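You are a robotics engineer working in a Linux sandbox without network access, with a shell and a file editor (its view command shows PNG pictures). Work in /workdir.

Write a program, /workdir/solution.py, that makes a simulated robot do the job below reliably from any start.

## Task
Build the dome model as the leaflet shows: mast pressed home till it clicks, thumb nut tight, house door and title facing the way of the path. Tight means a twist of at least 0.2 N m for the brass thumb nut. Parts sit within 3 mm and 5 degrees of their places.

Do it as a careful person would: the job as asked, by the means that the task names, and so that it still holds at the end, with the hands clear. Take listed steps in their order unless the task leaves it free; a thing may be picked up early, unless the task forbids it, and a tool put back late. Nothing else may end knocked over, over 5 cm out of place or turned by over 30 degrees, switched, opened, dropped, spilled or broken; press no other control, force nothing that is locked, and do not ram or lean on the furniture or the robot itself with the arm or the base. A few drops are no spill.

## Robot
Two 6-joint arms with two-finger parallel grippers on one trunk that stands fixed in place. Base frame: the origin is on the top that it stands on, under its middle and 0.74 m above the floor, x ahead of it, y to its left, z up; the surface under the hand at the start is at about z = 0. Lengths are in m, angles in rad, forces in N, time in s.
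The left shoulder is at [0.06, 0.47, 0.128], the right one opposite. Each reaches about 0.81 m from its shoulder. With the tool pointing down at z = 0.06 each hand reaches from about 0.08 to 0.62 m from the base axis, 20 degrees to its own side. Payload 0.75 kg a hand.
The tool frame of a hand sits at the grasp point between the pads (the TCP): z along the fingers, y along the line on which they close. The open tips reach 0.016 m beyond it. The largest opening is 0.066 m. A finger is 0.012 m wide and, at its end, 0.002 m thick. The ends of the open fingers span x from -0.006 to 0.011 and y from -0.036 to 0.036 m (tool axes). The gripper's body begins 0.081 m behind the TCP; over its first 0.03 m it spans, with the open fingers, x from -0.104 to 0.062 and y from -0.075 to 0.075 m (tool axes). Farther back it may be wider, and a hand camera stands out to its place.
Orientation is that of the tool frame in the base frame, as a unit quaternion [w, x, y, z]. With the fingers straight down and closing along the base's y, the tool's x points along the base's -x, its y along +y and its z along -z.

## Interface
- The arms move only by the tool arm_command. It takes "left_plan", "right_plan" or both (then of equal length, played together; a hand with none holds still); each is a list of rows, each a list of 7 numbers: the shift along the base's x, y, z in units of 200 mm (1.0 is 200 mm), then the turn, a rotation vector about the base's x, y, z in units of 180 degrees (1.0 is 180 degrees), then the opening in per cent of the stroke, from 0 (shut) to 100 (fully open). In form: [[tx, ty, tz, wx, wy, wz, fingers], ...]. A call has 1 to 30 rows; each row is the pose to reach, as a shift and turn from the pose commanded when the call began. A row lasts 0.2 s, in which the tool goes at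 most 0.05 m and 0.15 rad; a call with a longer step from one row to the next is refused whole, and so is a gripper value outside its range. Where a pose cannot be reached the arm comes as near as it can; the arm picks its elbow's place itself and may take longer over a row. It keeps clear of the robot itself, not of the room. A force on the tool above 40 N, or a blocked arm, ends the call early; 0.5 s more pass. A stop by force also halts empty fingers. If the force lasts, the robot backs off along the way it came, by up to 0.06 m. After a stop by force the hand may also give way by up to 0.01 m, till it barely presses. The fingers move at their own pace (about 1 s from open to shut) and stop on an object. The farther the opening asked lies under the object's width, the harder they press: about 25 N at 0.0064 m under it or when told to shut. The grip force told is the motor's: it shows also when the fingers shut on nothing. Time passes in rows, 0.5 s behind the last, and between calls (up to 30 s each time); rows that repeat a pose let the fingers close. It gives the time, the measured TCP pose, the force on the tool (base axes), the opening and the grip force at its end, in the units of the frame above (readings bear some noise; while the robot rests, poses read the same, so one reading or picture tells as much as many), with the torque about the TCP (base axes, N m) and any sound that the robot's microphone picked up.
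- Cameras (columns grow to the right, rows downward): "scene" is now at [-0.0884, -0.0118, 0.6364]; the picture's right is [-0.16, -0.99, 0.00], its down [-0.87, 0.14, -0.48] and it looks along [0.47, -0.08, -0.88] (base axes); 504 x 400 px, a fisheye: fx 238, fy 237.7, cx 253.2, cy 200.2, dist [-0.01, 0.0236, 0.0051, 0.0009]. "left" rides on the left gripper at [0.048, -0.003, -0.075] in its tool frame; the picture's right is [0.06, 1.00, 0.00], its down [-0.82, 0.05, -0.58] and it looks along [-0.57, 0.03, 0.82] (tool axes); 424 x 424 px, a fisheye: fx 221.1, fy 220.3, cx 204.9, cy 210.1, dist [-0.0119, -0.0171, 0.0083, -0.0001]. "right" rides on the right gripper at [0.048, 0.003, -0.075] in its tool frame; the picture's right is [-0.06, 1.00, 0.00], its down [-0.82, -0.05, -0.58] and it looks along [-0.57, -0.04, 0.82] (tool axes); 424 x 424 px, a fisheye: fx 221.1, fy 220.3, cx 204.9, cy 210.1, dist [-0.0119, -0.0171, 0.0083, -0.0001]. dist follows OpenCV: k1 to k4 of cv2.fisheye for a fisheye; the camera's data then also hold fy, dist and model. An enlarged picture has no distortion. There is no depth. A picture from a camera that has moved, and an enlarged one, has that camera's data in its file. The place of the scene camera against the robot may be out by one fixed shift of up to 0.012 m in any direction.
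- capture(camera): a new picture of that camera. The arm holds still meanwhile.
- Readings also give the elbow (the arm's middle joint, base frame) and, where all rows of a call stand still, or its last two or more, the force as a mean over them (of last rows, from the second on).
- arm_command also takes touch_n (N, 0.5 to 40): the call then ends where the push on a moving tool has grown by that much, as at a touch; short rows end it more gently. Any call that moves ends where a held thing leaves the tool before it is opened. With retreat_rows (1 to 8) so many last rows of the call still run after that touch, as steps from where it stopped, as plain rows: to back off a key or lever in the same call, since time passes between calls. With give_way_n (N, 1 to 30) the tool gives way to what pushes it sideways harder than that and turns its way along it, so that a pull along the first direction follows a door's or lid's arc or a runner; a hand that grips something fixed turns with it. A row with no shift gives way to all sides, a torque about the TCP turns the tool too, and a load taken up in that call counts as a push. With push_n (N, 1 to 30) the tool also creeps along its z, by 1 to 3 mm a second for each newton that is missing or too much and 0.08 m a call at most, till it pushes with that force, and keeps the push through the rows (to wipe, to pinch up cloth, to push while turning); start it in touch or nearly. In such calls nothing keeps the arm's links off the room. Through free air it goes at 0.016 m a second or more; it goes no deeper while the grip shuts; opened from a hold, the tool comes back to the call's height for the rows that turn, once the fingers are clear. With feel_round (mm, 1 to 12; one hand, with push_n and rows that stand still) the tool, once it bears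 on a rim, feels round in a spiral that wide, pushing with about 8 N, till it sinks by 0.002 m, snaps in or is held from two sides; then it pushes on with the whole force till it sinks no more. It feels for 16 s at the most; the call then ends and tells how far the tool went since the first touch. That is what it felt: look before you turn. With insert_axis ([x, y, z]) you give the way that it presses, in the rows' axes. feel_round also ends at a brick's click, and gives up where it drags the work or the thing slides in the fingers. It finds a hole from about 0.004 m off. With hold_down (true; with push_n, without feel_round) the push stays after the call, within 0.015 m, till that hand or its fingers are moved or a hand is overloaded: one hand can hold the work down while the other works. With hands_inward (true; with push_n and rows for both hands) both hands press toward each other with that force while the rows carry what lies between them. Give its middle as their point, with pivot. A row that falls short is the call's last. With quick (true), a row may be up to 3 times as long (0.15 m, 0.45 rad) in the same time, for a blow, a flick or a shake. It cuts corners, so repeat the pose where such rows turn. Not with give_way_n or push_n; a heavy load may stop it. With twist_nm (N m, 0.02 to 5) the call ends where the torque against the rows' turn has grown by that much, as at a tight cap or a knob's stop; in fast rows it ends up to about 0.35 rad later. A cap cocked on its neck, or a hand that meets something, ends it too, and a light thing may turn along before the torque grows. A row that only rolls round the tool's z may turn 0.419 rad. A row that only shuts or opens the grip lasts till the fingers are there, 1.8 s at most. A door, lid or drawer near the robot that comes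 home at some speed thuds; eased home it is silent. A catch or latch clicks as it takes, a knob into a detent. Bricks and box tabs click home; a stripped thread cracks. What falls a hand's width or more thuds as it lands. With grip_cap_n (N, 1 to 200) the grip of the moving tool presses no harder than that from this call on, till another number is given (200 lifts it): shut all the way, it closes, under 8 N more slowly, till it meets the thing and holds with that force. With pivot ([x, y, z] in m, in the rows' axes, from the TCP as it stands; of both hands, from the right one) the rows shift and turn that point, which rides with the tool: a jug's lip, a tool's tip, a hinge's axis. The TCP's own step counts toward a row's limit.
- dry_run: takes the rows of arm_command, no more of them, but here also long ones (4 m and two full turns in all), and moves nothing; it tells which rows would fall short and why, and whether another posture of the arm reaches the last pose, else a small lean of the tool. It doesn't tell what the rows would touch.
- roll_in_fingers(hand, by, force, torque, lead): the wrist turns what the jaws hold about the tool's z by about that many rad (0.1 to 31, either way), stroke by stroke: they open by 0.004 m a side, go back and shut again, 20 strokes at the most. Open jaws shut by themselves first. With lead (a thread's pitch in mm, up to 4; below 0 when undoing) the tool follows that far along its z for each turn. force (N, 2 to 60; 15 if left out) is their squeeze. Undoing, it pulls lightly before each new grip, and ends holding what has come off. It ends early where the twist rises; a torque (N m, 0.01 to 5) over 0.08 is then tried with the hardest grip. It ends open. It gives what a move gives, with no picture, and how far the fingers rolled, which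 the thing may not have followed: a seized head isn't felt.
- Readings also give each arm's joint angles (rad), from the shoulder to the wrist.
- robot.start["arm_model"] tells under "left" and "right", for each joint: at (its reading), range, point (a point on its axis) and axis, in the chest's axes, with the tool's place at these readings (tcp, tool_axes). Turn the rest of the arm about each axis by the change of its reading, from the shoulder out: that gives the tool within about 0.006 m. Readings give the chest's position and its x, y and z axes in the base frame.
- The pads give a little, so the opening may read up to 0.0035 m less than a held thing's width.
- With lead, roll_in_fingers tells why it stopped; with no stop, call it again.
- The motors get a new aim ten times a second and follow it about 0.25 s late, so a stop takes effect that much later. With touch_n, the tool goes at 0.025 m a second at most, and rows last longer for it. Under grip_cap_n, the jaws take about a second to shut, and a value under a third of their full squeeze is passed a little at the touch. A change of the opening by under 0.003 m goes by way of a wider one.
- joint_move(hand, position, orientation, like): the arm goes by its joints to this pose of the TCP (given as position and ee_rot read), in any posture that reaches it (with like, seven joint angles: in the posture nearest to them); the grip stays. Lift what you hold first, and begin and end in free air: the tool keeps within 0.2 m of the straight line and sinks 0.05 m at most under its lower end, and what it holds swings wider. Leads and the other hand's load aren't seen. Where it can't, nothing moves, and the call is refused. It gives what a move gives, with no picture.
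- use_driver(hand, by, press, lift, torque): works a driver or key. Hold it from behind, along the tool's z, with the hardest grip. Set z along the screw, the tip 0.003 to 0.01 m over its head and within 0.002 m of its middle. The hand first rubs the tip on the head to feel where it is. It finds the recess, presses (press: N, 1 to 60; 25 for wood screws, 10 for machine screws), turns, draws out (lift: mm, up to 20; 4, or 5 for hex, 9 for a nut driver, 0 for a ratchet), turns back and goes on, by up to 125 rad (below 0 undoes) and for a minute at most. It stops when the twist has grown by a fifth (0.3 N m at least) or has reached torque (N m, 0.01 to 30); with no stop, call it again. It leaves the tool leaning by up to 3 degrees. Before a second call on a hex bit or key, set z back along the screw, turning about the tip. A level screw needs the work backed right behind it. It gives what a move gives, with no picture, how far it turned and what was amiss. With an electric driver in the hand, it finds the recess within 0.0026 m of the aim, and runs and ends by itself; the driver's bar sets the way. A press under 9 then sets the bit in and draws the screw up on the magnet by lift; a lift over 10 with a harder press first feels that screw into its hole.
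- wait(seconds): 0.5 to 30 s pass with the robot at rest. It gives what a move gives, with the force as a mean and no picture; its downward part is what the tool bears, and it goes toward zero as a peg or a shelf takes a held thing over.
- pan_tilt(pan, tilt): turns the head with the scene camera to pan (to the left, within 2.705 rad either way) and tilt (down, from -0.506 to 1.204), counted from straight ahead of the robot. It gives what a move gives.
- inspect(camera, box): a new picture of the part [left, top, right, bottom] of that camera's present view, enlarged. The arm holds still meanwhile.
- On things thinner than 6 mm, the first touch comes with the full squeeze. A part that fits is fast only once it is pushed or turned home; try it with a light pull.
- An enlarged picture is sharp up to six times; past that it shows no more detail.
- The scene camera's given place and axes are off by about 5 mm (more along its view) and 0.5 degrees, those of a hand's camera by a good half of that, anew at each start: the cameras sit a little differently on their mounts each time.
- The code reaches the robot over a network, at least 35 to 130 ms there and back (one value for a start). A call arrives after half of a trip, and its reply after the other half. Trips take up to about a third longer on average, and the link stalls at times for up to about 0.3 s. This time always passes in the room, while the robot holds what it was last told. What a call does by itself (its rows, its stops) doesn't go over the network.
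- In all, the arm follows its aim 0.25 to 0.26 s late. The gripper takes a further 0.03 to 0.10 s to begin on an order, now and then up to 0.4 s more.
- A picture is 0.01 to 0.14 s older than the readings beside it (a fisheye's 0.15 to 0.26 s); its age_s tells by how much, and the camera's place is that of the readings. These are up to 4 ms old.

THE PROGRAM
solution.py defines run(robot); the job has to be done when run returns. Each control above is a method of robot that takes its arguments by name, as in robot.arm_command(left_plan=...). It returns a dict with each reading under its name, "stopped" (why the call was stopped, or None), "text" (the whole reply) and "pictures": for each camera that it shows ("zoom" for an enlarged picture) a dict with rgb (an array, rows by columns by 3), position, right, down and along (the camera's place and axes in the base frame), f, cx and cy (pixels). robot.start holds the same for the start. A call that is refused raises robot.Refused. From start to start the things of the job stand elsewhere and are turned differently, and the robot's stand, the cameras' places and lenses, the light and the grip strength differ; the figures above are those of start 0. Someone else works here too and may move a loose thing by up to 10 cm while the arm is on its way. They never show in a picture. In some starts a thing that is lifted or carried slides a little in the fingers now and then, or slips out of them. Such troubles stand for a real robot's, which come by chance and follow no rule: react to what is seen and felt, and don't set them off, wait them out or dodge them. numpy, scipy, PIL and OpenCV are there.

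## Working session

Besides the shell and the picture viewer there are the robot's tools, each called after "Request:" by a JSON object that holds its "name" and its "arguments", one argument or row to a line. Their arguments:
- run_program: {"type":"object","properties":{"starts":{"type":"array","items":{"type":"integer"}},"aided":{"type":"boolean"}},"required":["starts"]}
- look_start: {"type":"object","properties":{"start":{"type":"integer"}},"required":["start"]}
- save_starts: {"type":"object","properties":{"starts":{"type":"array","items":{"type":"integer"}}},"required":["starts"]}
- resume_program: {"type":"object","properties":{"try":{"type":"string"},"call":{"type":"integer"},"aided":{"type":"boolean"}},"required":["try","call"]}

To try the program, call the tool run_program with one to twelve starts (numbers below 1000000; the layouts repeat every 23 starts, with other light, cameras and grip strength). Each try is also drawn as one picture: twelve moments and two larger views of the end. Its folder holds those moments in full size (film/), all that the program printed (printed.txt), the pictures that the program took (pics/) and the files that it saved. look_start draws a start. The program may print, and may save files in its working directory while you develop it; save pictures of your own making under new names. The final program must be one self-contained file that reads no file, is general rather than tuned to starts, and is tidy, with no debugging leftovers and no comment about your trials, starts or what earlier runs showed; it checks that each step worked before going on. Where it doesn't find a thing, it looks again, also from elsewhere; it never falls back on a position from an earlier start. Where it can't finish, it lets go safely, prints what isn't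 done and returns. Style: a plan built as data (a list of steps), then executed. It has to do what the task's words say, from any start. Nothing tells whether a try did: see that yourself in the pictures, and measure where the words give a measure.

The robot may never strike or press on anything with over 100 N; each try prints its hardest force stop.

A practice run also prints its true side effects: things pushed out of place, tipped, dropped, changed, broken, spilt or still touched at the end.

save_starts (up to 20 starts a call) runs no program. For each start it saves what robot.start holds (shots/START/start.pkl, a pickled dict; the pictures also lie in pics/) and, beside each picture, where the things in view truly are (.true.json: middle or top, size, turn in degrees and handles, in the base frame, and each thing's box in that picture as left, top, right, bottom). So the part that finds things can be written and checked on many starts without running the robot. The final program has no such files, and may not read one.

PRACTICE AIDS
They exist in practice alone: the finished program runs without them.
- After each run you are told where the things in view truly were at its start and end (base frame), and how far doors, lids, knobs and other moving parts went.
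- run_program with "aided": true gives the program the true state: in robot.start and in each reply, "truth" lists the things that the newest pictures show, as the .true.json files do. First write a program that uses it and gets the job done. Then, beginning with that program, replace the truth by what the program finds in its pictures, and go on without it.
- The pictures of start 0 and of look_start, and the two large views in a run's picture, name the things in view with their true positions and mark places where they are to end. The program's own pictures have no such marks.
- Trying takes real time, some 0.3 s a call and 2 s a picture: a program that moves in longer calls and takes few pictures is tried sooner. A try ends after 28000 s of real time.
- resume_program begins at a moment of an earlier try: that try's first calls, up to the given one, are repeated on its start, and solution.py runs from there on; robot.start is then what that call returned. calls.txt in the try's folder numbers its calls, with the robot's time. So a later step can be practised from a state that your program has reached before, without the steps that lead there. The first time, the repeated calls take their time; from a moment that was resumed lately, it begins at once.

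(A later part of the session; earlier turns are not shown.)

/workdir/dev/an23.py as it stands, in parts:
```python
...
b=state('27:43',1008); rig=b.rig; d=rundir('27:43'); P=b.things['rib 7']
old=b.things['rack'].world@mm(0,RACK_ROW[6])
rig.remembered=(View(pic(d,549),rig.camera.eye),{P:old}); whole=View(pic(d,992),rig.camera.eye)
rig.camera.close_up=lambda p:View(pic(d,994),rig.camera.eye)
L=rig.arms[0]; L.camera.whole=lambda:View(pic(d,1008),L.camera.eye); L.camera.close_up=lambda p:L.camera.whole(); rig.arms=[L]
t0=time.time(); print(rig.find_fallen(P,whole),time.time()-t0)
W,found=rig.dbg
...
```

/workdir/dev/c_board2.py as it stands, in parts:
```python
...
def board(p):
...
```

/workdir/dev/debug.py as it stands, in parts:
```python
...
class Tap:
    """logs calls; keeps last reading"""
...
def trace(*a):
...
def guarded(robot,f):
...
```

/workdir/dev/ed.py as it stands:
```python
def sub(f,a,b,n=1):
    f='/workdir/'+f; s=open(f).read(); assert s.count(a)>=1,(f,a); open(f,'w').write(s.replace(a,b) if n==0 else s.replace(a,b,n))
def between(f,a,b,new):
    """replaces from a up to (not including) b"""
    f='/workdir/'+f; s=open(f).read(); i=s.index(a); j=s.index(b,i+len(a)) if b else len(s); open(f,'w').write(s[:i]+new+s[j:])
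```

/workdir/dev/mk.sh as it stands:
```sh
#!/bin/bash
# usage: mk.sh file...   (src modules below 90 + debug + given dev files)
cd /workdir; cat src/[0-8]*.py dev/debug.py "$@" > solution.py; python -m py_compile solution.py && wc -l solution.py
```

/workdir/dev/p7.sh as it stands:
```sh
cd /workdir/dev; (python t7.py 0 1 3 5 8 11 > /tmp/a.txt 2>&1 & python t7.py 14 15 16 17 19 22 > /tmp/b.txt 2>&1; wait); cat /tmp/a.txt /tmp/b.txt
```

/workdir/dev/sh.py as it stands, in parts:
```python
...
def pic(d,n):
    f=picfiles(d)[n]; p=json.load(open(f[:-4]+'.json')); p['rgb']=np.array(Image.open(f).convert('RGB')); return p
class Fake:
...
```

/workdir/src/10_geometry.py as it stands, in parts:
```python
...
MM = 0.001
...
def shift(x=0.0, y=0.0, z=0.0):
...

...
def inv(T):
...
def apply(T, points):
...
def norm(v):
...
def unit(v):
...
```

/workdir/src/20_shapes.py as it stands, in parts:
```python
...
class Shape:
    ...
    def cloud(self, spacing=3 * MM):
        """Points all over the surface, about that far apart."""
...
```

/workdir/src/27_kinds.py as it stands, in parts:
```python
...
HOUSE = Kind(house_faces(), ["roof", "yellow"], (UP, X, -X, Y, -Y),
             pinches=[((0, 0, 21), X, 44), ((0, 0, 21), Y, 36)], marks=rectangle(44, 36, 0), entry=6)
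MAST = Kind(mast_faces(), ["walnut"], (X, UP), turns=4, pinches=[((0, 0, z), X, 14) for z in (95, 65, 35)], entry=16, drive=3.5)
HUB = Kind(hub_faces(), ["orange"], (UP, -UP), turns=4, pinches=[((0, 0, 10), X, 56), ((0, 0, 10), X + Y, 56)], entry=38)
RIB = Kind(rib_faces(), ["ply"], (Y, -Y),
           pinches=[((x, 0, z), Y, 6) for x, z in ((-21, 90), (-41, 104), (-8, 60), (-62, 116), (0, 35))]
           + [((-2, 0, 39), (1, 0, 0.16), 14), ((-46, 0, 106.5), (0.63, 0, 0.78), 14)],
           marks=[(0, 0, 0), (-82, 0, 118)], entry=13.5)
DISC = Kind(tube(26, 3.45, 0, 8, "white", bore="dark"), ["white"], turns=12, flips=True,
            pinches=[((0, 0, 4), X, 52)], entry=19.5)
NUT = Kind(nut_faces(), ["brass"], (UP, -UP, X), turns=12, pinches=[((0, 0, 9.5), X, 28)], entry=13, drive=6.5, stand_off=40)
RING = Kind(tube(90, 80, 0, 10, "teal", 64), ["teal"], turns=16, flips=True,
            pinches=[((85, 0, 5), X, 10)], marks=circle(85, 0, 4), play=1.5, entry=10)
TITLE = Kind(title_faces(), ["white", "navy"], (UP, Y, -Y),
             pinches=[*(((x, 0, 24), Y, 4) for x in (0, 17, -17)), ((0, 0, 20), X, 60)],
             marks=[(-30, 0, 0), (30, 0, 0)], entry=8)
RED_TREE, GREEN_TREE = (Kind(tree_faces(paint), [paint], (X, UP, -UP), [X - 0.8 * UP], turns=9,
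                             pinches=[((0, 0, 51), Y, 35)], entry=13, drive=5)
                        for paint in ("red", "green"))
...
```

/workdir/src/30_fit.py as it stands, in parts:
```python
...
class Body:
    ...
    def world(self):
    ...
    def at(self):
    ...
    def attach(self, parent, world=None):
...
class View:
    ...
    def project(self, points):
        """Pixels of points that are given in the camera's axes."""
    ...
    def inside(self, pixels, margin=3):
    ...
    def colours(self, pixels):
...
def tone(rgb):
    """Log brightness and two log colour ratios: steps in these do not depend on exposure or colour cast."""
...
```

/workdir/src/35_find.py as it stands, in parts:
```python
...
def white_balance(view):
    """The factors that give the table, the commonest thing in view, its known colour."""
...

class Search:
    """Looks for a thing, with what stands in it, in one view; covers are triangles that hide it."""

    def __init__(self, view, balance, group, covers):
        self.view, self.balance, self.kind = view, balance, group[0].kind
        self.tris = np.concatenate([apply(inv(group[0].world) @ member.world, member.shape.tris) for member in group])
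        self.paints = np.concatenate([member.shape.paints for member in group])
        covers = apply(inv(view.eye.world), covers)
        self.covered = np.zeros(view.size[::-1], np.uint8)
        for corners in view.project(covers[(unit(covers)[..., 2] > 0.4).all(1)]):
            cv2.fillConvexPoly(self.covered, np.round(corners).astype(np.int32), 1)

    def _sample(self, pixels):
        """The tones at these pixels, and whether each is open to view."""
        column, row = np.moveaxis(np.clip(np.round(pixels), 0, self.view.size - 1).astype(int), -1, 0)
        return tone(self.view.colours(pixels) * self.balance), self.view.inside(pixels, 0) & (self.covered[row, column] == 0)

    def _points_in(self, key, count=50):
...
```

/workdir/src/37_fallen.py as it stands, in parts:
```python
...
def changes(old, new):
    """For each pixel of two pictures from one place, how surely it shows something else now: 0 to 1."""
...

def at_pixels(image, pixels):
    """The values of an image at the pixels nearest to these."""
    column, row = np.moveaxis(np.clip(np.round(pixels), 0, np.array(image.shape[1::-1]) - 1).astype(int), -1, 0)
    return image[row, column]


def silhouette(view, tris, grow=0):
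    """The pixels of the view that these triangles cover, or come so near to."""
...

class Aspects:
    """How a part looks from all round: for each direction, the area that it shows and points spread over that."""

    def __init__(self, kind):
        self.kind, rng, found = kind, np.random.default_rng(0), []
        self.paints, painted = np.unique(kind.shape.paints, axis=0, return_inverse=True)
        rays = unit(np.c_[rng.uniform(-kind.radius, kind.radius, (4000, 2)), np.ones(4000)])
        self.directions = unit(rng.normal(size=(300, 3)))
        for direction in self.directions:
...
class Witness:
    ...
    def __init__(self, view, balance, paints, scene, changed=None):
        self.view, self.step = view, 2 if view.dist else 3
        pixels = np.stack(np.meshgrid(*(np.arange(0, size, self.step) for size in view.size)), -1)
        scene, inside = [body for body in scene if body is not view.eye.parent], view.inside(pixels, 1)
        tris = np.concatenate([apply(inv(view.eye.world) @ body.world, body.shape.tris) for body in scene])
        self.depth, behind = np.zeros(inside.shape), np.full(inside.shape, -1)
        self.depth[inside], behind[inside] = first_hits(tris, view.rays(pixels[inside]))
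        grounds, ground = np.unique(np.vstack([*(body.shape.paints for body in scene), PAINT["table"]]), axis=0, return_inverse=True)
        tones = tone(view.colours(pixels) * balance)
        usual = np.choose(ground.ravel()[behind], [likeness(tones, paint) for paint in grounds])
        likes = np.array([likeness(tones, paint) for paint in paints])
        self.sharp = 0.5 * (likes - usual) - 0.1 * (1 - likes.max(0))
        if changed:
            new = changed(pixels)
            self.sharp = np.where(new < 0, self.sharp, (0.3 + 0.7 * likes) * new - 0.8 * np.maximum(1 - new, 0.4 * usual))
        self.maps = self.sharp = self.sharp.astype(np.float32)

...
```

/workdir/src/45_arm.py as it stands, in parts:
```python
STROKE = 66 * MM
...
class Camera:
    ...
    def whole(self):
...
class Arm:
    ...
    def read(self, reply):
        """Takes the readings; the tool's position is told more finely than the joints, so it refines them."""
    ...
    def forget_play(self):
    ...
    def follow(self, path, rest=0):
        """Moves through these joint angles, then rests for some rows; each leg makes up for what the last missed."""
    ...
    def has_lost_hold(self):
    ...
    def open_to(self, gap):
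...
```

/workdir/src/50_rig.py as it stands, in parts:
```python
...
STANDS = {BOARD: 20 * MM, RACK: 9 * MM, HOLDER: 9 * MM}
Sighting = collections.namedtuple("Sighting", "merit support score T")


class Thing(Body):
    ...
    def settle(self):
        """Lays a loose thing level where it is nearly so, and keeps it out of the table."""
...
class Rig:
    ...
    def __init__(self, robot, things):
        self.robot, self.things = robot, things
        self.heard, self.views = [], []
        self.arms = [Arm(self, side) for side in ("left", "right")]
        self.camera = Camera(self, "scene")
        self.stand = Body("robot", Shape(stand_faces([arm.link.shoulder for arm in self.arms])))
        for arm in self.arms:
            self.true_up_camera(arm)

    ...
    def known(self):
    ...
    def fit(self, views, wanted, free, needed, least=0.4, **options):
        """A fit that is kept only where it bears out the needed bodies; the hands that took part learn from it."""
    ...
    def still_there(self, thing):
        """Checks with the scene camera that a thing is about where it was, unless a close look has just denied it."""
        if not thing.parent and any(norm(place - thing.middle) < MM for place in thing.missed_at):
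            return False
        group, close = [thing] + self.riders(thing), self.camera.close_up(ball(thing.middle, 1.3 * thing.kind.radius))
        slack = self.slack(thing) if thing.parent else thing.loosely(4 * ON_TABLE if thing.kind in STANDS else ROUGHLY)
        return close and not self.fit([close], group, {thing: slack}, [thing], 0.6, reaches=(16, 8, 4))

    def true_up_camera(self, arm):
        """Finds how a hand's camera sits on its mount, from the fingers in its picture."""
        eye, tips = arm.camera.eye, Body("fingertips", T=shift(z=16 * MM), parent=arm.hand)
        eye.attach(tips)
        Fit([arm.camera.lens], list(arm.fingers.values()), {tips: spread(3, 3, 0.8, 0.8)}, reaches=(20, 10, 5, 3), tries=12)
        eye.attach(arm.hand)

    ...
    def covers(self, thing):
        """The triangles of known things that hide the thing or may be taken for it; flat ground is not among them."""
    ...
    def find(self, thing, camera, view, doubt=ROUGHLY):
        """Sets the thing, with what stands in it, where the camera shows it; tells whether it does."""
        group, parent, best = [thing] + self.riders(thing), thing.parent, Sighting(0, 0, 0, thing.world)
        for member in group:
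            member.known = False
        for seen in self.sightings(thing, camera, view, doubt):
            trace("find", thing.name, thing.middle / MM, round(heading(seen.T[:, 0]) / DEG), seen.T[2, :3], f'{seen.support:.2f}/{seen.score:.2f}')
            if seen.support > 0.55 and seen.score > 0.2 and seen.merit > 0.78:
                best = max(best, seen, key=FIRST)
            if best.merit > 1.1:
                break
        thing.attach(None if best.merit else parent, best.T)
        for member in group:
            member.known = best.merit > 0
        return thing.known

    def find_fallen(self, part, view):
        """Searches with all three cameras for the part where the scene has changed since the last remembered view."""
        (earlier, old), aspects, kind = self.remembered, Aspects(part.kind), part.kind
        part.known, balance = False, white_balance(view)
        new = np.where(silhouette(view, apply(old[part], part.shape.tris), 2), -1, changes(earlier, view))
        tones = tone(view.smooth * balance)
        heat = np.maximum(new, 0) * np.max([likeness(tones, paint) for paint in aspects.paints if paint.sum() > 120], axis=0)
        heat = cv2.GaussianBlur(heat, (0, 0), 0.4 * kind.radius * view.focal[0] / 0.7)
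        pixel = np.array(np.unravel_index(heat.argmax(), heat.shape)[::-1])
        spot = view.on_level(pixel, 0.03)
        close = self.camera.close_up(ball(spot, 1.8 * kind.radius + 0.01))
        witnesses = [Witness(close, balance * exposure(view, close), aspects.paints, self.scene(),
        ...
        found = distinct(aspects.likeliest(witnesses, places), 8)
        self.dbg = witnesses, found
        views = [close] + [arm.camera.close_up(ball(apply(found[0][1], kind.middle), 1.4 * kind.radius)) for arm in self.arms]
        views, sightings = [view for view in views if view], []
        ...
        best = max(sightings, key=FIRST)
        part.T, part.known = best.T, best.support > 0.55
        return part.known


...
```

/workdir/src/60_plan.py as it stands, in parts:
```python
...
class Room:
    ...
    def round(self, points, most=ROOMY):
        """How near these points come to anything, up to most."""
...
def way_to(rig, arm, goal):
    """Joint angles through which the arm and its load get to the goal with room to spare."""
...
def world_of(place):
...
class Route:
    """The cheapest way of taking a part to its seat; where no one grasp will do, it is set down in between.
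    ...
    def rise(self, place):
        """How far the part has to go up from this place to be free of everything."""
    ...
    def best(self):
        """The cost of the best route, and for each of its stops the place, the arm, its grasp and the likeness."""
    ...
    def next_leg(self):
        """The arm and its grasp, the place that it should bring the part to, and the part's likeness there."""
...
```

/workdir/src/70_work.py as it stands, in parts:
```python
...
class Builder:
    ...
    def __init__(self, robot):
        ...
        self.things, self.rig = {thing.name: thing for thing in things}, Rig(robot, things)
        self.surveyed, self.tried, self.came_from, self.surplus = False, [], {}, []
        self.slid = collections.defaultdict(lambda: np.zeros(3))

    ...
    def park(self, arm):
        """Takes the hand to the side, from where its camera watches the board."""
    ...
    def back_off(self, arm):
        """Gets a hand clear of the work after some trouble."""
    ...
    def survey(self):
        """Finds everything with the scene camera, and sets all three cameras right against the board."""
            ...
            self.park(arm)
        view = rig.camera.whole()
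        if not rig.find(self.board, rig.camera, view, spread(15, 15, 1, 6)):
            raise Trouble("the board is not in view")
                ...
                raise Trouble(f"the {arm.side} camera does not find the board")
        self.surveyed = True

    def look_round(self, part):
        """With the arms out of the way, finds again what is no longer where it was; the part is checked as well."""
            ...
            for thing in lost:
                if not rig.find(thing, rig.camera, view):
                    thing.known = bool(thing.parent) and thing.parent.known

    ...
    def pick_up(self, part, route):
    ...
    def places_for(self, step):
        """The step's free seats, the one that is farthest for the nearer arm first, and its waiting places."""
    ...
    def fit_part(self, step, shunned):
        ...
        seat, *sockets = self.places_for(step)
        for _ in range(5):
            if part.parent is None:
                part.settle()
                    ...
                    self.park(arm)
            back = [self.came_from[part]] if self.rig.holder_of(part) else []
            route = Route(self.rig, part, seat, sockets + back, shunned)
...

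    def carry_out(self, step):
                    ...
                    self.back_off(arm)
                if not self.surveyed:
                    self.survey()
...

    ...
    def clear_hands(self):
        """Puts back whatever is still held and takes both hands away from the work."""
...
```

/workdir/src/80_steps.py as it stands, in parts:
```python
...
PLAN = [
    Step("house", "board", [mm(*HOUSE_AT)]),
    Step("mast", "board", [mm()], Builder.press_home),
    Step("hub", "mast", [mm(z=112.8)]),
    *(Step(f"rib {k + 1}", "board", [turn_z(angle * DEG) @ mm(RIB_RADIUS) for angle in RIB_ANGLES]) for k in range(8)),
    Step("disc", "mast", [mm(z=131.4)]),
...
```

View /workdir/v/a.png

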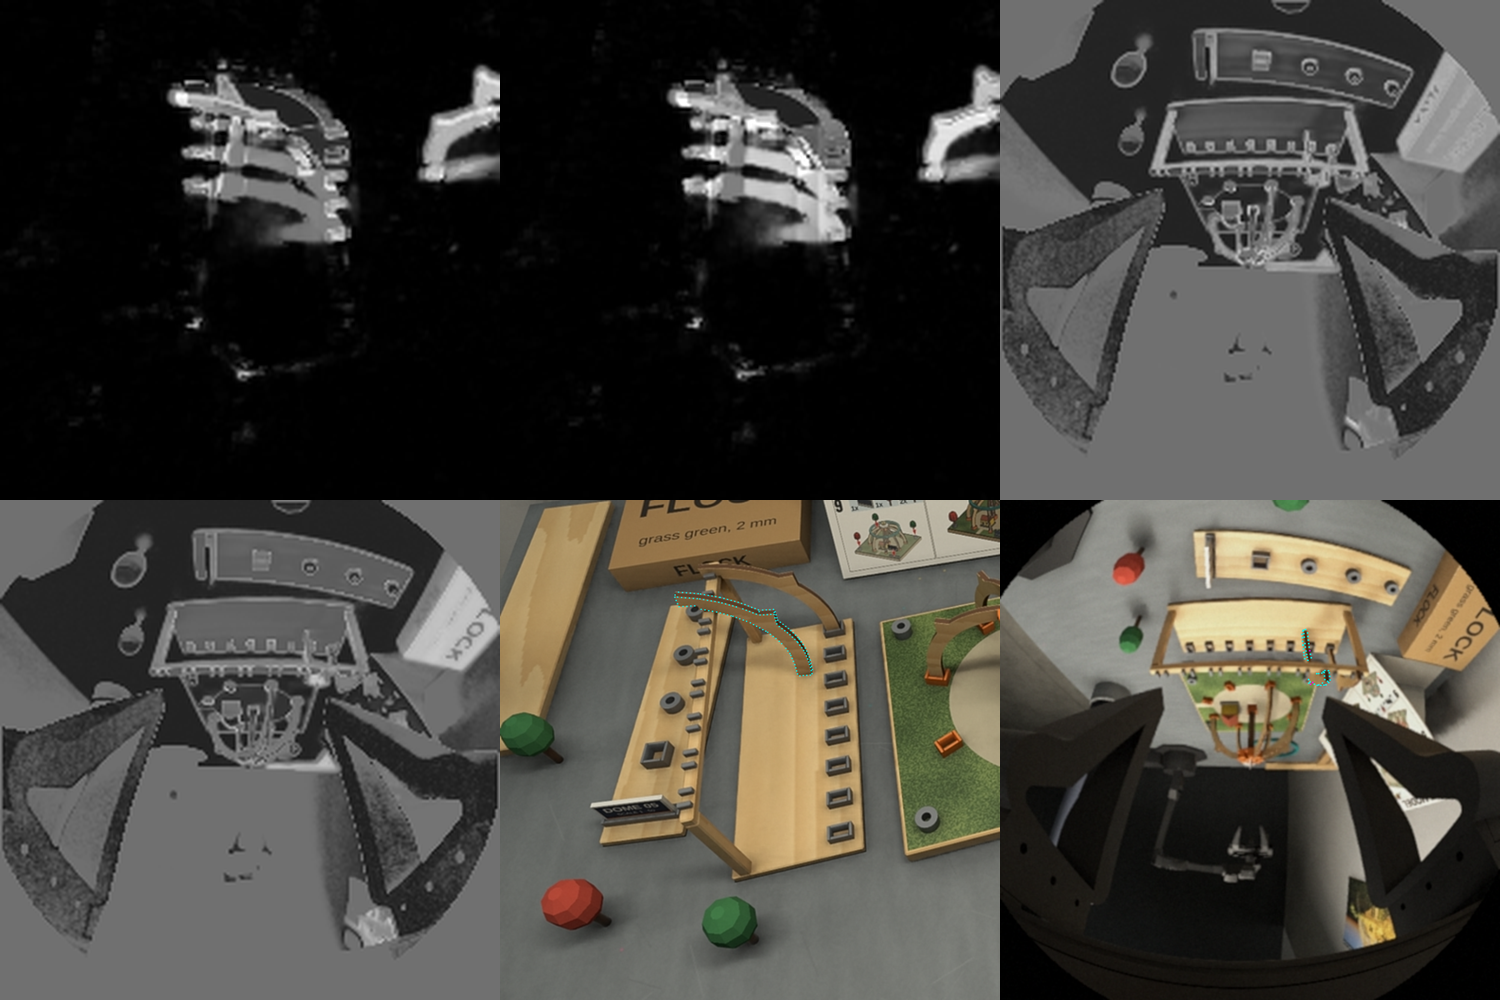

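```bash
cd /workdir && python3 - <<'E'
import sys; sys.path.insert(0,'/workdir/dev')
from ed import *
f='src/50_rig.py'
sub(f,'''Sighting = collections.namedtuple("Sighting", "merit support score T")
''','''Sighting = collections.namedtuple("Sighting", "merit support score T")
Snapshot = collections.namedtuple("Snapshot", "view poses")
''')
sub(f,'''        self.heard, self.views = [], []
''','''        self.heard, self.views, self.outset, self.latest = [], [], None, None
''')
sub(f,'''    def true_up_camera(self, arm):''','''    def snapshot(self):
        return Snapshot(self.camera.whole(), {thing: thing.world for thing in self.known()})

    def is_scenery(self, thing, T):
        """Whether what is taken for the thing at this pose has been there from the outset, when the thing was elsewhere."""
        was = self.outset and self.outset.poses.get(thing)
        if was is None or norm(apply(was, thing.kind.middle) - apply(T, thing.kind.middle)) < 0.7 * thing.kind.radius:
            return False
        pixels = self.latest.view.pixels(apply(T, thing.shape.cloud()))
        return at_pixels(changes(self.outset.view, self.latest.view), pixels).mean() < 0.3

    def true_up_camera(self, arm):''')
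sub(f,'''seen.merit > 0.78:''','''seen.merit > 0.78 and not self.is_scenery(thing, seen.T):''')
sub(f,'''        return close and not self.fit([close], group, {thing: slack}, [thing], 0.6, reaches=(16, 8, 4))''',
'''        least = 0.45 if thing.parent and not thing.missed_at else 0.6
        return close and not self.fit([close], group, {thing: slack}, [thing], least, reaches=(16, 8, 4))''')
sub(f,'''    def find_fallen(self, part, view):
        """Searches with all three cameras for the part where the scene has changed since the last remembered view."""
        (earlier, old), aspects, kind = self.remembered, Aspects(part.kind), part.kind
        part.known, balance = False, white_balance(view)
        new = np.where(silhouette(view, apply(old[part], part.shape.tris), 2), -1, changes(earlier, view))
''','''    def find_fallen(self, part, earlier):
        """Searches with all three cameras for the part where the scene has changed since the earlier snapshot."""
        view, aspects, kind, before = self.latest.view, Aspects(part.kind), part.kind, (part.parent, part.T)
        balance = white_balance(view)
        new = np.where(silhouette(view, apply(earlier.poses[part], part.shape.tris), 2), -1, changes(earlier.view, view))
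''')
sub(f,'''        part.T, part.known = best.T, best.support > 0.55
''','''        part.known = best.support > 0.6
        part.parent, part.T = (None, best.T) if part.known else before
''')
sub(f,'''        self.dbg = witnesses, found
''','''        trace_dbg(witnesses, found)
''')
f='src/35_find.py'
sub(f,'''        covers = apply(inv(view.eye.world), covers)
        self.covered = np.zeros(view.size[::-1], np.uint8)
        for corners in view.project(covers[(unit(covers)[..., 2] > 0.4).all(1)]):
            cv2.fillConvexPoly(self.covered, np.round(corners).astype(np.int32), 1)
''','''        self.covered = silhouette(view, covers)
''')
sub(f,'''        column, row = np.moveaxis(np.clip(np.round(pixels), 0, self.view.size - 1).astype(int), -1, 0)
        return tone(self.view.colours(pixels) * self.balance), self.view.inside(pixels, 0) & (self.covered[row, column] == 0)
''','''        return tone(self.view.colours(pixels) * self.balance), self.view.inside(pixels, 0) & ~at_pixels(self.covered, pixels)
''')
s=open('src/37_fallen.py').read(); a=s.index('def at_pixels'); b=s.index('class Aspects')
sub(f,'class Search:',s[a:b]+'class Search:'); open('src/37_fallen.py','w').write(s[:a]+s[b:])
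f='src/70_work.py'
sub(f,'''        self.surveyed = True
''','''        rig.outset = rig.latest = rig.snapshot()
''')
sub(f,"self.surveyed, self.tried, self.came_from, self.surplus = False, [], {}, []","self.tried, self.came_from, self.before, self.surplus = [], {}, {}, []")
sub(f,"if not self.surveyed:","if not self.rig.outset:")
sub(f,'''        view = rig.camera.whole()
        for stands in (True, False):''','''        rig.latest = rig.snapshot()
        for stands in (True, False):''')
sub(f,'''                if not rig.find(thing, rig.camera, view):
                    thing.known''','''                if not (thing is part and part in self.before and rig.find_fallen(part, self.before[part])
                        or rig.find(thing, rig.camera, rig.latest.view)):
                    thing.known''')
sub(f,'''        for _ in range(5):
            if part.parent is None:''','''        for leg in range(5):
            if part.parent is None:''')
sub(f,'''            back = [self.came_from[part]]''','''            if leg or part not in self.before:
                self.before[part] = self.rig.snapshot()
            back = [self.came_from[part]]''')
open('dev/debug.py','a').write('''DBG={}
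def trace_dbg(*a): DBG['last']=a
''')
E
cat > dev/e12.py <<'E'

def drops(b):
    rig=b.rig; b.survey(); rng=np.random.default_rng(int(abs(b.board.at[0])*1e7)); T=Tap.me
    names=[f'rib {k}' for k in rng.permutation(8)[:4]+1]+['title','mast']+list(rng.permutation(['house','hub','disc','nut','ring','red tree']))[:5]
    for n in names:
        part=b.things[n]; step=[s for s in PLAN if s.part==n][0]
        if step.base=='mast': step=step._replace(base='board')
        try:
            for a in rig.arms: b.park(a)
            if not part.known: continue
            seat,*so=b.places_for(step); route=Route(rig,part,seat,so)
            if part.parent is None: part.settle()
            b.before[part]=rig.snapshot(); n0=T.n; old=part.world
            b.pick_up(part,route); arm,_,place,like=route.next_leg()
            path=way_to(rig,arm,shift(z=max(route.rise(place),part.kind.entry+.025))@world_of(place)@like@inv(part.T))
            r=int(rng.integers(1,4) if rng.random()<.55 else rng.integers(4,11)); arm.forget_play(); arm.follow(path[:r]); at=part.world
            try: arm.open_to(arm.gap+6*MM); arm.open_to(0)
            except Trouble: pass
            if arm.has_lost_hold(): arm.held=None; part.attach(None); part.known=False
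            else: trace('DROP failed',n); arm.open_to(STROKE); arm.held=None; part.attach(None); part.known=False
            for a in rig.arms: b.back_off(a)
            for a in rig.arms: b.park(a)
            rig.latest=rig.snapshot(); n1=T.n
            ok=rig.find_fallen(part,b.before[part]); n2=T.n
            T.fits.append(dict(T.fits[-1],drop=dict(name=n,n0=n0,n1=n1,n2=n2,old=old,at=at,T=part.world,ok=ok)))
            cost=-1
            if ok: part.settle(); cost=Route(rig,part,seat,so).best()[0]
            trace('DROP',n,n1,'row',r,apply(at,part.kind.middle)/MM,ok,part.middle/MM,part.world[2,:3],round(cost,1))
            for t in rig.known():
                if t is not part and (t.kind is RIB or t.kind in STANDS) and not rig.still_there(t): trace('DROP moved',t.name); t.known=t.kind in STANDS
        except Trouble as e:
            trace('TROUBLE',n,e)
            try:
                for a in rig.arms: b.back_off(a)
                b.clear_hands(); b.look_round(part)
            except Trouble as e: trace('TROUBLE',e)
def run(robot): guarded(robot,drops)
E
dev/mk.sh dev/e12.py; cd dev; sed -i 's/rig.remembered=(View(pic(d,549),rig.camera.eye),{P:old}); whole=View(pic(d,992),rig.camera.eye)/E=Snapshot(View(pic(d,549),rig.camera.eye),{P:old}); rig.latest=Snapshot(View(pic(d,992),rig.camera.eye),{})/; s/find_fallen(P,whole)/find_fallen(P,E)/; s/rig.dbg/DBG["last"]/' an23.py; python3 an23.py | tail -2
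```

```text
2291 solution.py
 fallen rib 7 [ 410.4   220.47   80.71] [-0.16 -0.    0.99] 0.94/0.58 203
True 4.661128282546997
```

Request:
{"name": "run_program", "arguments": {
  "starts": [0,11,13,15,18,19,21,6],
  "aided": true
}}

```text
start 0: the program ran to its end; ended at 99 s after 58 calls; force stops 0; side effects: none; picture: runs/028_start0/film.png
truly, at the start (base frame, m): site board middle [0.285, -0.021, 0.018], turned -173.0 degrees; plywood rib middle [0.159, 0.22, 0.074], turned -92.0 degrees; plywood rib middle [0.193, 0.219, 0.074], turned -92.0 degrees; plywood rib middle [0.227, 0.218, 0.074], turned -92.0 degrees; plywood rib middle [0.261, 0.217, 0.074], turned -92.0 degrees; plywood rib middle [0.295, 0.216, 0.074], turned -92.0 degrees; plywood rib middle [0.329, 0.214, 0.074], turned -92.0 degrees; plywood rib middle [0.363, 0.213, 0.074], turned -92.0 degrees; plywood rib middle [0.397, 0.212, 0.074], turned -92.0 degrees; green model tree middle [0.232, 0.434, 0.038], turned 17.0 degrees; green model tree middle [0.061, 0.242, 0.038], turned 51.0 degrees; red model tree middle [0.486, 0.427, 0.038], turned 133.0 degrees; title plate middle [0.2, 0.335, 0.026], turned -90.0 degrees; model house middle [0.263, -0.48, 0.023], turned -171.0 degrees; crown hub middle [0.112, -0.226, 0.009], turned 94.0 degrees; clamp disc middle [0.215, -0.22, 0.004], turned -76.0 degrees
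truly, at the end (base frame, m): site board middle [0.285, -0.021, 0.018], turned -173.0 degrees; plywood rib middle [0.197, 0.182, 0.07], turned -85.0 degrees; plywood rib middle [0.193, 0.22, 0.074], turned -92.0 degrees; plywood rib middle [0.227, 0.218, 0.074], turned -92.0 degrees; plywood rib middle [0.261, 0.217, 0.074], turned -92.0 degrees; plywood rib middle [0.295, 0.216, 0.074], turned -92.0 degrees; plywood rib middle [0.329, 0.215, 0.074], turned -92.0 degrees; plywood rib middle [0.363, 0.213, 0.074], turned -92.0 degrees; plywood rib middle [0.397, 0.212, 0.074], turned -92.0 degrees; green model tree middle [0.232, 0.434, 0.038], turned 17.0 degrees; green model tree middle [0.061, 0.242, 0.038], turned 51.0 degrees; red model tree middle [0.486, 0.427, 0.038], turned 133.0 degrees; title plate middle [0.2, 0.335, 0.026], turned -90.0 degrees; model house middle [0.263, -0.48, 0.023], turned -171.0 degrees; crown hub middle [0.112, -0.226, 0.009], turned 94.0 degrees; clamp disc middle [0.215, -0.22, 0.004], turned -76.0 degrees
ValueError: The truth value of an array with more than one element is ambiguous. Use a.any() or a.all()

start 11: the program ran to its end; ended at 104 s after 59 calls; force stops 0; side effects: none; picture: runs/028_start11/film.png
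truly, at the start (base frame, m): site board middle [0.32, -0.076, 0.018], turned 176.0 degrees; plywood rib middle [0.245, 0.163, 0.074], turned -80.0 degrees; plywood rib middle [0.278, 0.169, 0.074], turned -80.0 degrees; plywood rib middle [0.312, 0.175, 0.074], turned -80.0 degrees; plywood rib middle [0.345, 0.181, 0.074], turned -80.0 degrees; plywood rib middle [0.379, 0.187, 0.074], turned -80.0 degrees; plywood rib middle [0.412, 0.193, 0.074], turned -80.0 degrees; plywood rib middle [0.445, 0.199, 0.074], turned -80.0 degrees; plywood rib middle [0.479, 0.205, 0.074], turned -80.0 degrees; green model tree middle [0.209, 0.342, 0.038], turned 44.0 degrees; green model tree middle [0.301, 0.421, 0.038], turned 85.0 degrees; red model tree middle [0.531, 0.398, 0.038], turned 46.0 degrees; title plate middle [0.297, 0.317, 0.026], turned -89.0 degrees; model house middle [0.299, -0.344, 0.023], turned -92.0 degrees; crown hub middle [0.335, -0.533, 0.009], turned 45.0 degrees; clamp disc middle [0.258, -0.421, 0.004], turned -107.0 degrees
truly, at the end (base frame, m): site board middle [0.32, -0.076, 0.018], turned 176.0 degrees; plywood rib middle [0.315, 0.016, 0.027], turned -23.0 degrees; plywood rib middle [0.278, 0.168, 0.074], turned -80.0 degrees; plywood rib middle [0.312, 0.174, 0.074], turned -80.0 degrees; plywood rib middle [0.345, 0.18, 0.074], turned -80.0 degrees; plywood rib middle [0.379, 0.186, 0.074], turned -80.0 degrees; plywood rib middle [0.412, 0.192, 0.074], turned -80.0 degrees; plywood rib middle [0.445, 0.198, 0.074], turned -80.0 degrees; plywood rib middle [0.479, 0.204, 0.074], turned -80.0 degrees; green model tree middle [0.209, 0.342, 0.038], turned 44.0 degrees; green model tree middle [0.301, 0.421, 0.038], turned 85.0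 degrees; red model tree middle [0.531, 0.398, 0.038], turned 46.0 degrees; title plate middle [0.297, 0.317, 0.026], turned -89.0 degrees; model house middle [0.299, -0.344, 0.023], turned -92.0 degrees; crown hub middle [0.335, -0.533, 0.009], turned 45.0 degrees; clamp disc middle [0.258, -0.421, 0.004], turned -107.0 degrees
ValueError: The truth value of an array with more than one element is ambiguous. Use a.any() or a.all()

start 13: the program ran to its end; ended at 106 s after 55 calls; force stops 0; side effects: none; picture: runs/028_start13/film.png
truly, at the start (base frame, m): site board middle [0.297, -0.057, 0.018], turned -90.0 degrees; plywood rib middle [0.275, 0.221, 0.074], turned -95.0 degrees; plywood rib middle [0.309, 0.218, 0.074], turned -95.0 degrees; plywood rib middle [0.342, 0.215, 0.074], turned -95.0 degrees; plywood rib middle [0.376, 0.212, 0.074], turned -95.0 degrees; plywood rib middle [0.41, 0.208, 0.074], turned -95.0 degrees; plywood rib middle [0.444, 0.205, 0.074], turned -95.0 degrees; plywood rib middle [0.478, 0.202, 0.074], turned -95.0 degrees; plywood rib middle [0.512, 0.199, 0.074], turned -95.0 degrees; green model tree middle [0.163, 0.148, 0.038], turned 95.0 degrees; green model tree middle [0.147, 0.31, 0.038], turned 119.0 degrees; red model tree middle [0.492, 0.411, 0.038], turned -18.0 degrees; title plate middle [0.255, 0.336, 0.026], turned -91.0 degrees; model house middle [0.201, -0.48, 0.023], turned -31.0 degrees; crown hub middle [0.138, -0.269, 0.009], turned 114.0 degrees; clamp disc middle [0.279, -0.425, 0.004], turned -167.0 degrees
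truly, at the end (base frame, m): site board middle [0.297, -0.057, 0.018], turned -90.0 degrees; plywood rib middle [0.276, 0.221, 0.074], turned -95.0 degrees; plywood rib middle [0.309, 0.218, 0.074], turned -95.0 degrees; plywood rib middle [0.343, 0.215, 0.074], turned -95.0 degrees; plywood rib middle [0.377, 0.212, 0.074], turned -95.0 degrees; plywood rib middle [0.413, 0.192, 0.072], turned -95.0 degrees; plywood rib middle [0.445, 0.205, 0.074], turned -95.0 degrees; plywood rib middle [0.479, 0.202, 0.074], turned -95.0 degrees; plywood rib middle [0.512, 0.199, 0.074], turned -95.0 degrees; green model tree middle [0.163, 0.148, 0.038], turned 95.0 degrees; green model tree middle [0.147, 0.31, 0.038], turned 119.0 degrees; red model tree middle [0.492, 0.411, 0.038], turned -18.0 degrees; title plate middle [0.255, 0.336, 0.026], turned -91.0 degrees; model house middle [0.201, -0.48, 0.023], turned -31.0 degrees; crown hub middle [0.138, -0.269, 0.009], turned 114.0 degrees; clamp disc middle [0.279, -0.425, 0.004], turned -167.0 degrees
ValueError: The truth value of an array with more than one element is ambiguous. Use a.any() or a.all()

start 15: the program ran to its end; ended at 102 s after 56 calls; force stops 0; side effects: none; picture: runs/028_start15/film.png
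truly, at the start (base frame, m): site board middle [0.239, 0.015, 0.018], turned -93.0 degrees; plywood rib middle [0.177, 0.259, 0.074], turned -92.0 degrees; plywood rib middle [0.211, 0.258, 0.074], turned -92.0 degrees; plywood rib middle [0.245, 0.257, 0.074], turned -92.0 degrees; plywood rib middle [0.279, 0.256, 0.074], turned -92.0 degrees; plywood rib middle [0.313, 0.254, 0.074], turned -92.0 degrees; plywood rib middle [0.347, 0.253, 0.074], turned -92.0 degrees; plywood rib middle [0.381, 0.252, 0.074], turned -92.0 degrees; plywood rib middle [0.414, 0.251, 0.074], turned -92.0 degrees; green model tree middle [0.443, 0.372, 0.047], turned 49.0 degrees; green model tree middle [0.454, 0.04, 0.038], turned 54.0 degrees; red model tree middle [0.245, 0.521, 0.038], turned -70.0 degrees; title plate middle [0.267, 0.387, 0.026], turned -86.0 degrees; model house middle [0.337, -0.425, 0.023], turned 37.0 degrees; crown hub middle [0.239, -0.357, 0.009], turned -8.0 degrees; clamp disc middle [0.213, -0.23, 0.004], turned 7.0 degrees
truly, at the end (base frame, m): site board middle [0.239, 0.015, 0.018], turned -93.0 degrees; plywood rib middle [0.176, 0.259, 0.074], turned -92.0 degrees; plywood rib middle [0.21, 0.258, 0.074], turned -92.0 degrees; plywood rib middle [0.244, 0.257, 0.074], turned -92.0 degrees; plywood rib middle [0.278, 0.256, 0.074], turned -92.0 degrees; plywood rib middle [0.312, 0.255, 0.074], turned -92.0 degrees; plywood rib middle [0.25, 0.079, 0.029], turned -72.0 degrees; plywood rib middle [0.38, 0.253, 0.074], turned -92.0 degrees; plywood rib middle [0.414, 0.252, 0.074], turned -92.0 degrees; green model tree middle [0.443, 0.372, 0.047], turned 49.0 degrees; green model tree middle [0.454, 0.04, 0.038], turned 54.0 degrees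; red model tree middle [0.245, 0.521, 0.038], turned -70.0 degrees; title plate middle [0.267, 0.387, 0.026], turned -86.0 degrees; model house middle [0.337, -0.425, 0.023], turned 37.0 degrees; crown hub middle [0.239, -0.357, 0.009], turned -8.0 degrees; clamp disc middle [0.213, -0.23, 0.004], turned 7.0 degrees
ValueError: The truth value of an array with more than one element is ambiguous. Use a.any() or a.all()

start 18: the program ran to its end; ended at 104 s after 58 calls; force stops 0; side effects: none; picture: runs/028_start18/film.png
truly, at the start (base frame, m): site board middle [0.299, -0.001, 0.018], turned -90.0 degrees; plywood rib middle [0.208, 0.276, 0.074], turned -100.0 degrees; plywood rib middle [0.241, 0.27, 0.074], turned -100.0 degrees; plywood rib middle [0.275, 0.264, 0.074], turned -100.0 degrees; plywood rib middle [0.308, 0.258, 0.074], turned -100.0 degrees; plywood rib middle [0.342, 0.252, 0.074], turned -100.0 degrees; plywood rib middle [0.375, 0.245, 0.074], turned -100.0 degrees; plywood rib middle [0.408, 0.239, 0.074], turned -100.0 degrees; plywood rib middle [0.442, 0.233, 0.074], turned -100.0 degrees; green model tree middle [0.542, 0.302, 0.038], turned -74.0 degrees; green model tree middle [0.443, 0.457, 0.038], turned 92.0 degrees; red model tree middle [0.541, 0.437, 0.038], turned -4.0 degrees; title plate middle [0.241, 0.386, 0.026], turned -90.0 degrees; model house middle [0.211, -0.369, 0.023], turned -174.0 degrees; crown hub middle [0.491, -0.074, 0.009], turned 180.0 degrees; clamp disc middle [0.116, -0.229, 0.004], turned -140.0 degrees
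truly, at the end (base frame, m): site board middle [0.299, -0.001, 0.018], turned -90.0 degrees; plywood rib middle [0.208, 0.276, 0.074], turned -100.0 degrees; plywood rib middle [0.241, 0.27, 0.074], turned -100.0 degrees; plywood rib middle [0.275, 0.264, 0.074], turned -100.0 degrees; plywood rib middle [0.308, 0.258, 0.074], turned -100.0 degrees; plywood rib middle [0.341, 0.252, 0.074], turned -100.0 degrees; plywood rib middle [0.376, 0.175, 0.023], turned -89.0 degrees; plywood rib middle [0.408, 0.239, 0.074], turned -100.0 degrees; plywood rib middle [0.442, 0.233, 0.074], turned -100.0 degrees; green model tree middle [0.542, 0.302, 0.038], turned -74.0 degrees; green model tree middle [0.443, 0.457, 0.038], turned 92.0 degrees; red model tree middle [0.541, 0.437, 0.038], turned -4.0 degrees; title plate middle [0.241, 0.386, 0.026], turned -90.0 degrees; model house middle [0.211, -0.369, 0.023], turned -174.0 degrees; crown hub middle [0.491, -0.074, 0.009], turned 180.0 degrees; clamp disc middle [0.116, -0.229, 0.004], turned -140.0 degrees
ValueError: The truth value of an array with more than one element is ambiguous. Use a.any() or a.all()

start 19: the program ran to its end; ended at 101 s after 55 calls; force stops 0; side effects: none; picture: runs/028_start19/film.png
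truly, at the start (base frame, m): site board middle [0.354, 0.045, 0.018], turned -180.0 degrees; plywood rib middle [0.254, 0.257, 0.074], turned -90.0 degrees; plywood rib middle [0.288, 0.257, 0.074], turned -90.0 degrees; plywood rib middle [0.322, 0.257, 0.074], turned -90.0 degrees; plywood rib middle [0.356, 0.257, 0.074], turned -90.0 degrees; plywood rib middle [0.39, 0.257, 0.074], turned -90.0 degrees; plywood rib middle [0.424, 0.256, 0.074], turned -90.0 degrees; plywood rib middle [0.458, 0.256, 0.074], turned -90.0 degrees; plywood rib middle [0.492, 0.256, 0.074], turned -90.0 degrees; green model tree middle [0.317, 0.501, 0.038], turned 111.0 degrees; green model tree middle [0.523, 0.464, 0.038], turned 156.0 degrees; red model tree middle [0.467, 0.359, 0.047], turned 143.0 degrees; title plate middle [0.274, 0.378, 0.026], turned -87.0 degrees; model house middle [0.273, -0.149, 0.023], turned 177.0 degrees; crown hub middle [0.161, -0.267, 0.009], turned -70.0 degrees; clamp disc middle [0.226, -0.41, 0.004], turned -149.0 degrees
truly, at the end (base frame, m): site board middle [0.354, 0.045, 0.018], turned -180.0 degrees; plywood rib middle [0.254, 0.257, 0.074], turned -90.0 degrees; plywood rib middle [0.288, 0.257, 0.074], turned -90.0 degrees; plywood rib middle [0.322, 0.257, 0.074], turned -90.0 degrees; plywood rib middle [0.356, 0.257, 0.074], turned -90.0 degrees; plywood rib middle [0.39, 0.257, 0.074], turned -90.0 degrees; plywood rib middle [0.429, 0.247, 0.019], turned -87.0 degrees; plywood rib middle [0.458, 0.256, 0.074], turned -90.0 degrees; plywood rib middle [0.492, 0.256, 0.074], turned -90.0 degrees; green model tree middle [0.317, 0.501, 0.038], turned 111.0 degrees; green model tree middle [0.523, 0.464, 0.038], turned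 156.0 degrees; red model tree middle [0.467, 0.359, 0.047], turned 143.0 degrees; title plate middle [0.274, 0.378, 0.026], turned -87.0 degrees; model house middle [0.273, -0.149, 0.023], turned 177.0 degrees; crown hub middle [0.161, -0.267, 0.009], turned -70.0 degrees; clamp disc middle [0.226, -0.41, 0.004], turned -149.0 degrees
ValueError: The truth value of an array with more than one element is ambiguous. Use a.any() or a.all()

start 21: the program ran to its end; ended at 100 s after 57 calls; force stops 0; side effects: none; picture: runs/028_start21/film.png
truly, at the start (base frame, m): site board middle [0.216, -0.027, 0.018], turned -90.0 degrees; plywood rib middle [0.201, 0.206, 0.074], turned -90.0 degrees; plywood rib middle [0.235, 0.207, 0.074], turned -90.0 degrees; plywood rib middle [0.269, 0.207, 0.074], turned -90.0 degrees; plywood rib middle [0.303, 0.207, 0.074], turned -90.0 degrees; plywood rib middle [0.337, 0.207, 0.074], turned -90.0 degrees; plywood rib middle [0.371, 0.207, 0.074], turned -90.0 degrees; plywood rib middle [0.405, 0.207, 0.074], turned -90.0 degrees; plywood rib middle [0.439, 0.207, 0.074], turned -90.0 degrees; green model tree middle [0.234, 0.418, 0.038], turned 52.0 degrees; green model tree middle [0.075, 0.224, 0.038], turned 145.0 degrees; red model tree middle [0.496, 0.326, 0.038], turned 177.0 degrees; title plate middle [0.2, 0.335, 0.026], turned -90.0 degrees; model house middle [0.024, -0.182, 0.023], turned -23.0 degrees; crown hub middle [0.252, -0.473, 0.009], turned -1.0 degrees; clamp disc middle [0.042, -0.302, 0.004], turned -9.0 degrees
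truly, at the end (base frame, m): site board middle [0.216, -0.027, 0.018], turned -90.0 degrees; plywood rib middle [0.201, 0.206, 0.074], turned -90.0 degrees; plywood rib middle [0.235, 0.207, 0.074], turned -90.0 degrees; plywood rib middle [0.289, 0.115, 0.023], turned -79.0 degrees; plywood rib middle [0.303, 0.207, 0.074], turned -90.0 degrees; plywood rib middle [0.337, 0.207, 0.074], turned -90.0 degrees; plywood rib middle [0.371, 0.207, 0.074], turned -90.0 degrees; plywood rib middle [0.405, 0.207, 0.074], turned -90.0 degrees; plywood rib middle [0.439, 0.207, 0.074], turned -90.0 degrees; green model tree middle [0.234, 0.418, 0.038], turned 52.0 degrees; green model tree middle [0.075, 0.224, 0.038], turned 145.0 degrees; red model tree middle [0.496, 0.326, 0.038], turned 177.0 degrees; title plate middle [0.2, 0.335, 0.026], turned -90.0 degrees; model house middle [0.024, -0.182, 0.023], turned -23.0 degrees; crown hub middle [0.252, -0.473, 0.009], turned -1.0 degrees; clamp disc middle [0.042, -0.302, 0.004], turned -9.0 degrees
ValueError: The truth value of an array with more than one element is ambiguous. Use a.any() or a.all()

start 6: the program ran to its end; ended at 99 s after 54 calls; force stops 0; side effects: none; picture: runs/028_start6/film.png
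truly, at the start (base frame, m): site board middle [0.35, 0.016, 0.018], turned -84.0 degrees; plywood rib middle [0.179, 0.272, 0.074], turned -93.0 degrees; plywood rib middle [0.213, 0.27, 0.074], turned -93.0 degrees; plywood rib middle [0.247, 0.268, 0.074], turned -93.0 degrees; plywood rib middle [0.281, 0.266, 0.074], turned -93.0 degrees; plywood rib middle [0.315, 0.264, 0.074], turned -93.0 degrees; plywood rib middle [0.349, 0.263, 0.074], turned -93.0 degrees; plywood rib middle [0.383, 0.261, 0.074], turned -93.0 degrees; plywood rib middle [0.417, 0.259, 0.074], turned -93.0 degrees; green model tree middle [0.161, 0.377, 0.038], turned -63.0 degrees; green model tree middle [0.25, 0.468, 0.038], turned 177.0 degrees; red model tree middle [0.326, 0.517, 0.038], turned 25.0 degrees; title plate middle [0.255, 0.38, 0.026], turned -89.0 degrees; model house middle [0.183, -0.348, 0.023], turned -139.0 degrees; crown hub middle [0.11, -0.232, 0.009], turned -28.0 degrees; clamp disc middle [0.242, -0.228, 0.004], turned -46.0 degrees
truly, at the end (base frame, m): site board middle [0.35, 0.016, 0.018], turned -84.0 degrees; plywood rib middle [0.179, 0.272, 0.074], turned -93.0 degrees; plywood rib middle [0.212, 0.27, 0.074], turned -93.0 degrees; plywood rib middle [0.246, 0.269, 0.074], turned -93.0 degrees; plywood rib middle [0.28, 0.267, 0.074], turned -93.0 degrees; plywood rib middle [0.326, 0.249, 0.072], turned -92.0 degrees; plywood rib middle [0.348, 0.263, 0.074], turned -93.0 degrees; plywood rib middle [0.382, 0.262, 0.074], turned -93.0 degrees; plywood rib middle [0.416, 0.26, 0.074], turned -93.0 degrees; green model tree middle [0.161, 0.377, 0.038], turned -63.0 degrees; green model tree middle [0.25, 0.468, 0.038], turned 177.0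 degrees; red model tree middle [0.326, 0.517, 0.038], turned 25.0 degrees; title plate middle [0.255, 0.38, 0.026], turned -89.0 degrees; model house middle [0.183, -0.348, 0.023], turned -139.0 degrees; crown hub middle [0.11, -0.232, 0.009], turned -28.0 degrees; clamp disc middle [0.242, -0.228, 0.004], turned -46.0 degrees
ValueError: The truth value of an array with more than one element is ambiguous. Use a.any() or a.all()
```

```bash
cd /workdir && tail -4 runs/028_start0/trace.txt | cut -c1-200; sed -i 's/self.view, self.step = view, 2 if view.dist else 3/self.view, self.step = view, 3 if view.dist is None else 2/' src/37_fallen.py; python3 - <<'E'
import sys; sys.path.insert(0,'/workdir/dev')
from ed import *
sub('dev/sh.py',"p['rgb']=np.array(Image.open(f).convert('RGB')); return p","p['rgb']=np.array(Image.open(f).convert('RGB')); return {k:np.array(v) if isinstance(v,list) else v for k,v in p.items()}")
E
dev/mk.sh dev/e12.py; cd dev; python3 an23.py | tail -1; cat > t12.py <<'E'
from kit import *
for k in (HOUSE,MAST,HUB,RIB,DISC,NUT,RING,TITLE,RED_TREE):
    t=time.time(); a=Aspects(k); print(a.points.shape,a.areas.min().round(2),round(time.time()-t,1),[p.sum() for p in a.paints])
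E
python3 t12.py
```

```text
    self.view, self.step = view, 2 if view.dist else 3
                                      ^^^^^^^^^
ValueError: The truth value of an array with more than one element is ambiguous. Use a.any() or a.all()
[58 98s] real 255 cpu 59
2291 solution.py
True 3.0088999271392822
(300, 64, 3) 0.65 0.5 [np.float64(104.0), np.float64(346.0), np.float64(390.0)]
(300, 64, 3) 0.12 0.4 [np.float64(260.0), np.float64(702.0)]
(300, 64, 3) 0.53 0.8 [np.float64(420.0)]
(300, 64, 3) 0.18 0.4 [np.float64(278.0), np.float64(452.0)]
(300, 64, 3) 0.3 0.7 [np.float64(104.0), np.float64(661.0)]
(300, 64, 3) 0.63 0.8 [np.float64(104.0), np.float64(203.0), np.float64(302.0)]
(300, 64, 3) 0.37 0.7 [np.float64(289.0)]
(300, 64, 3) 0.16 0.4 [np.float64(188.0), np.float64(661.0)]
(300, 64, 3) 0.67 0.5 [np.float64(278.0), np.float64(300.0)]
```

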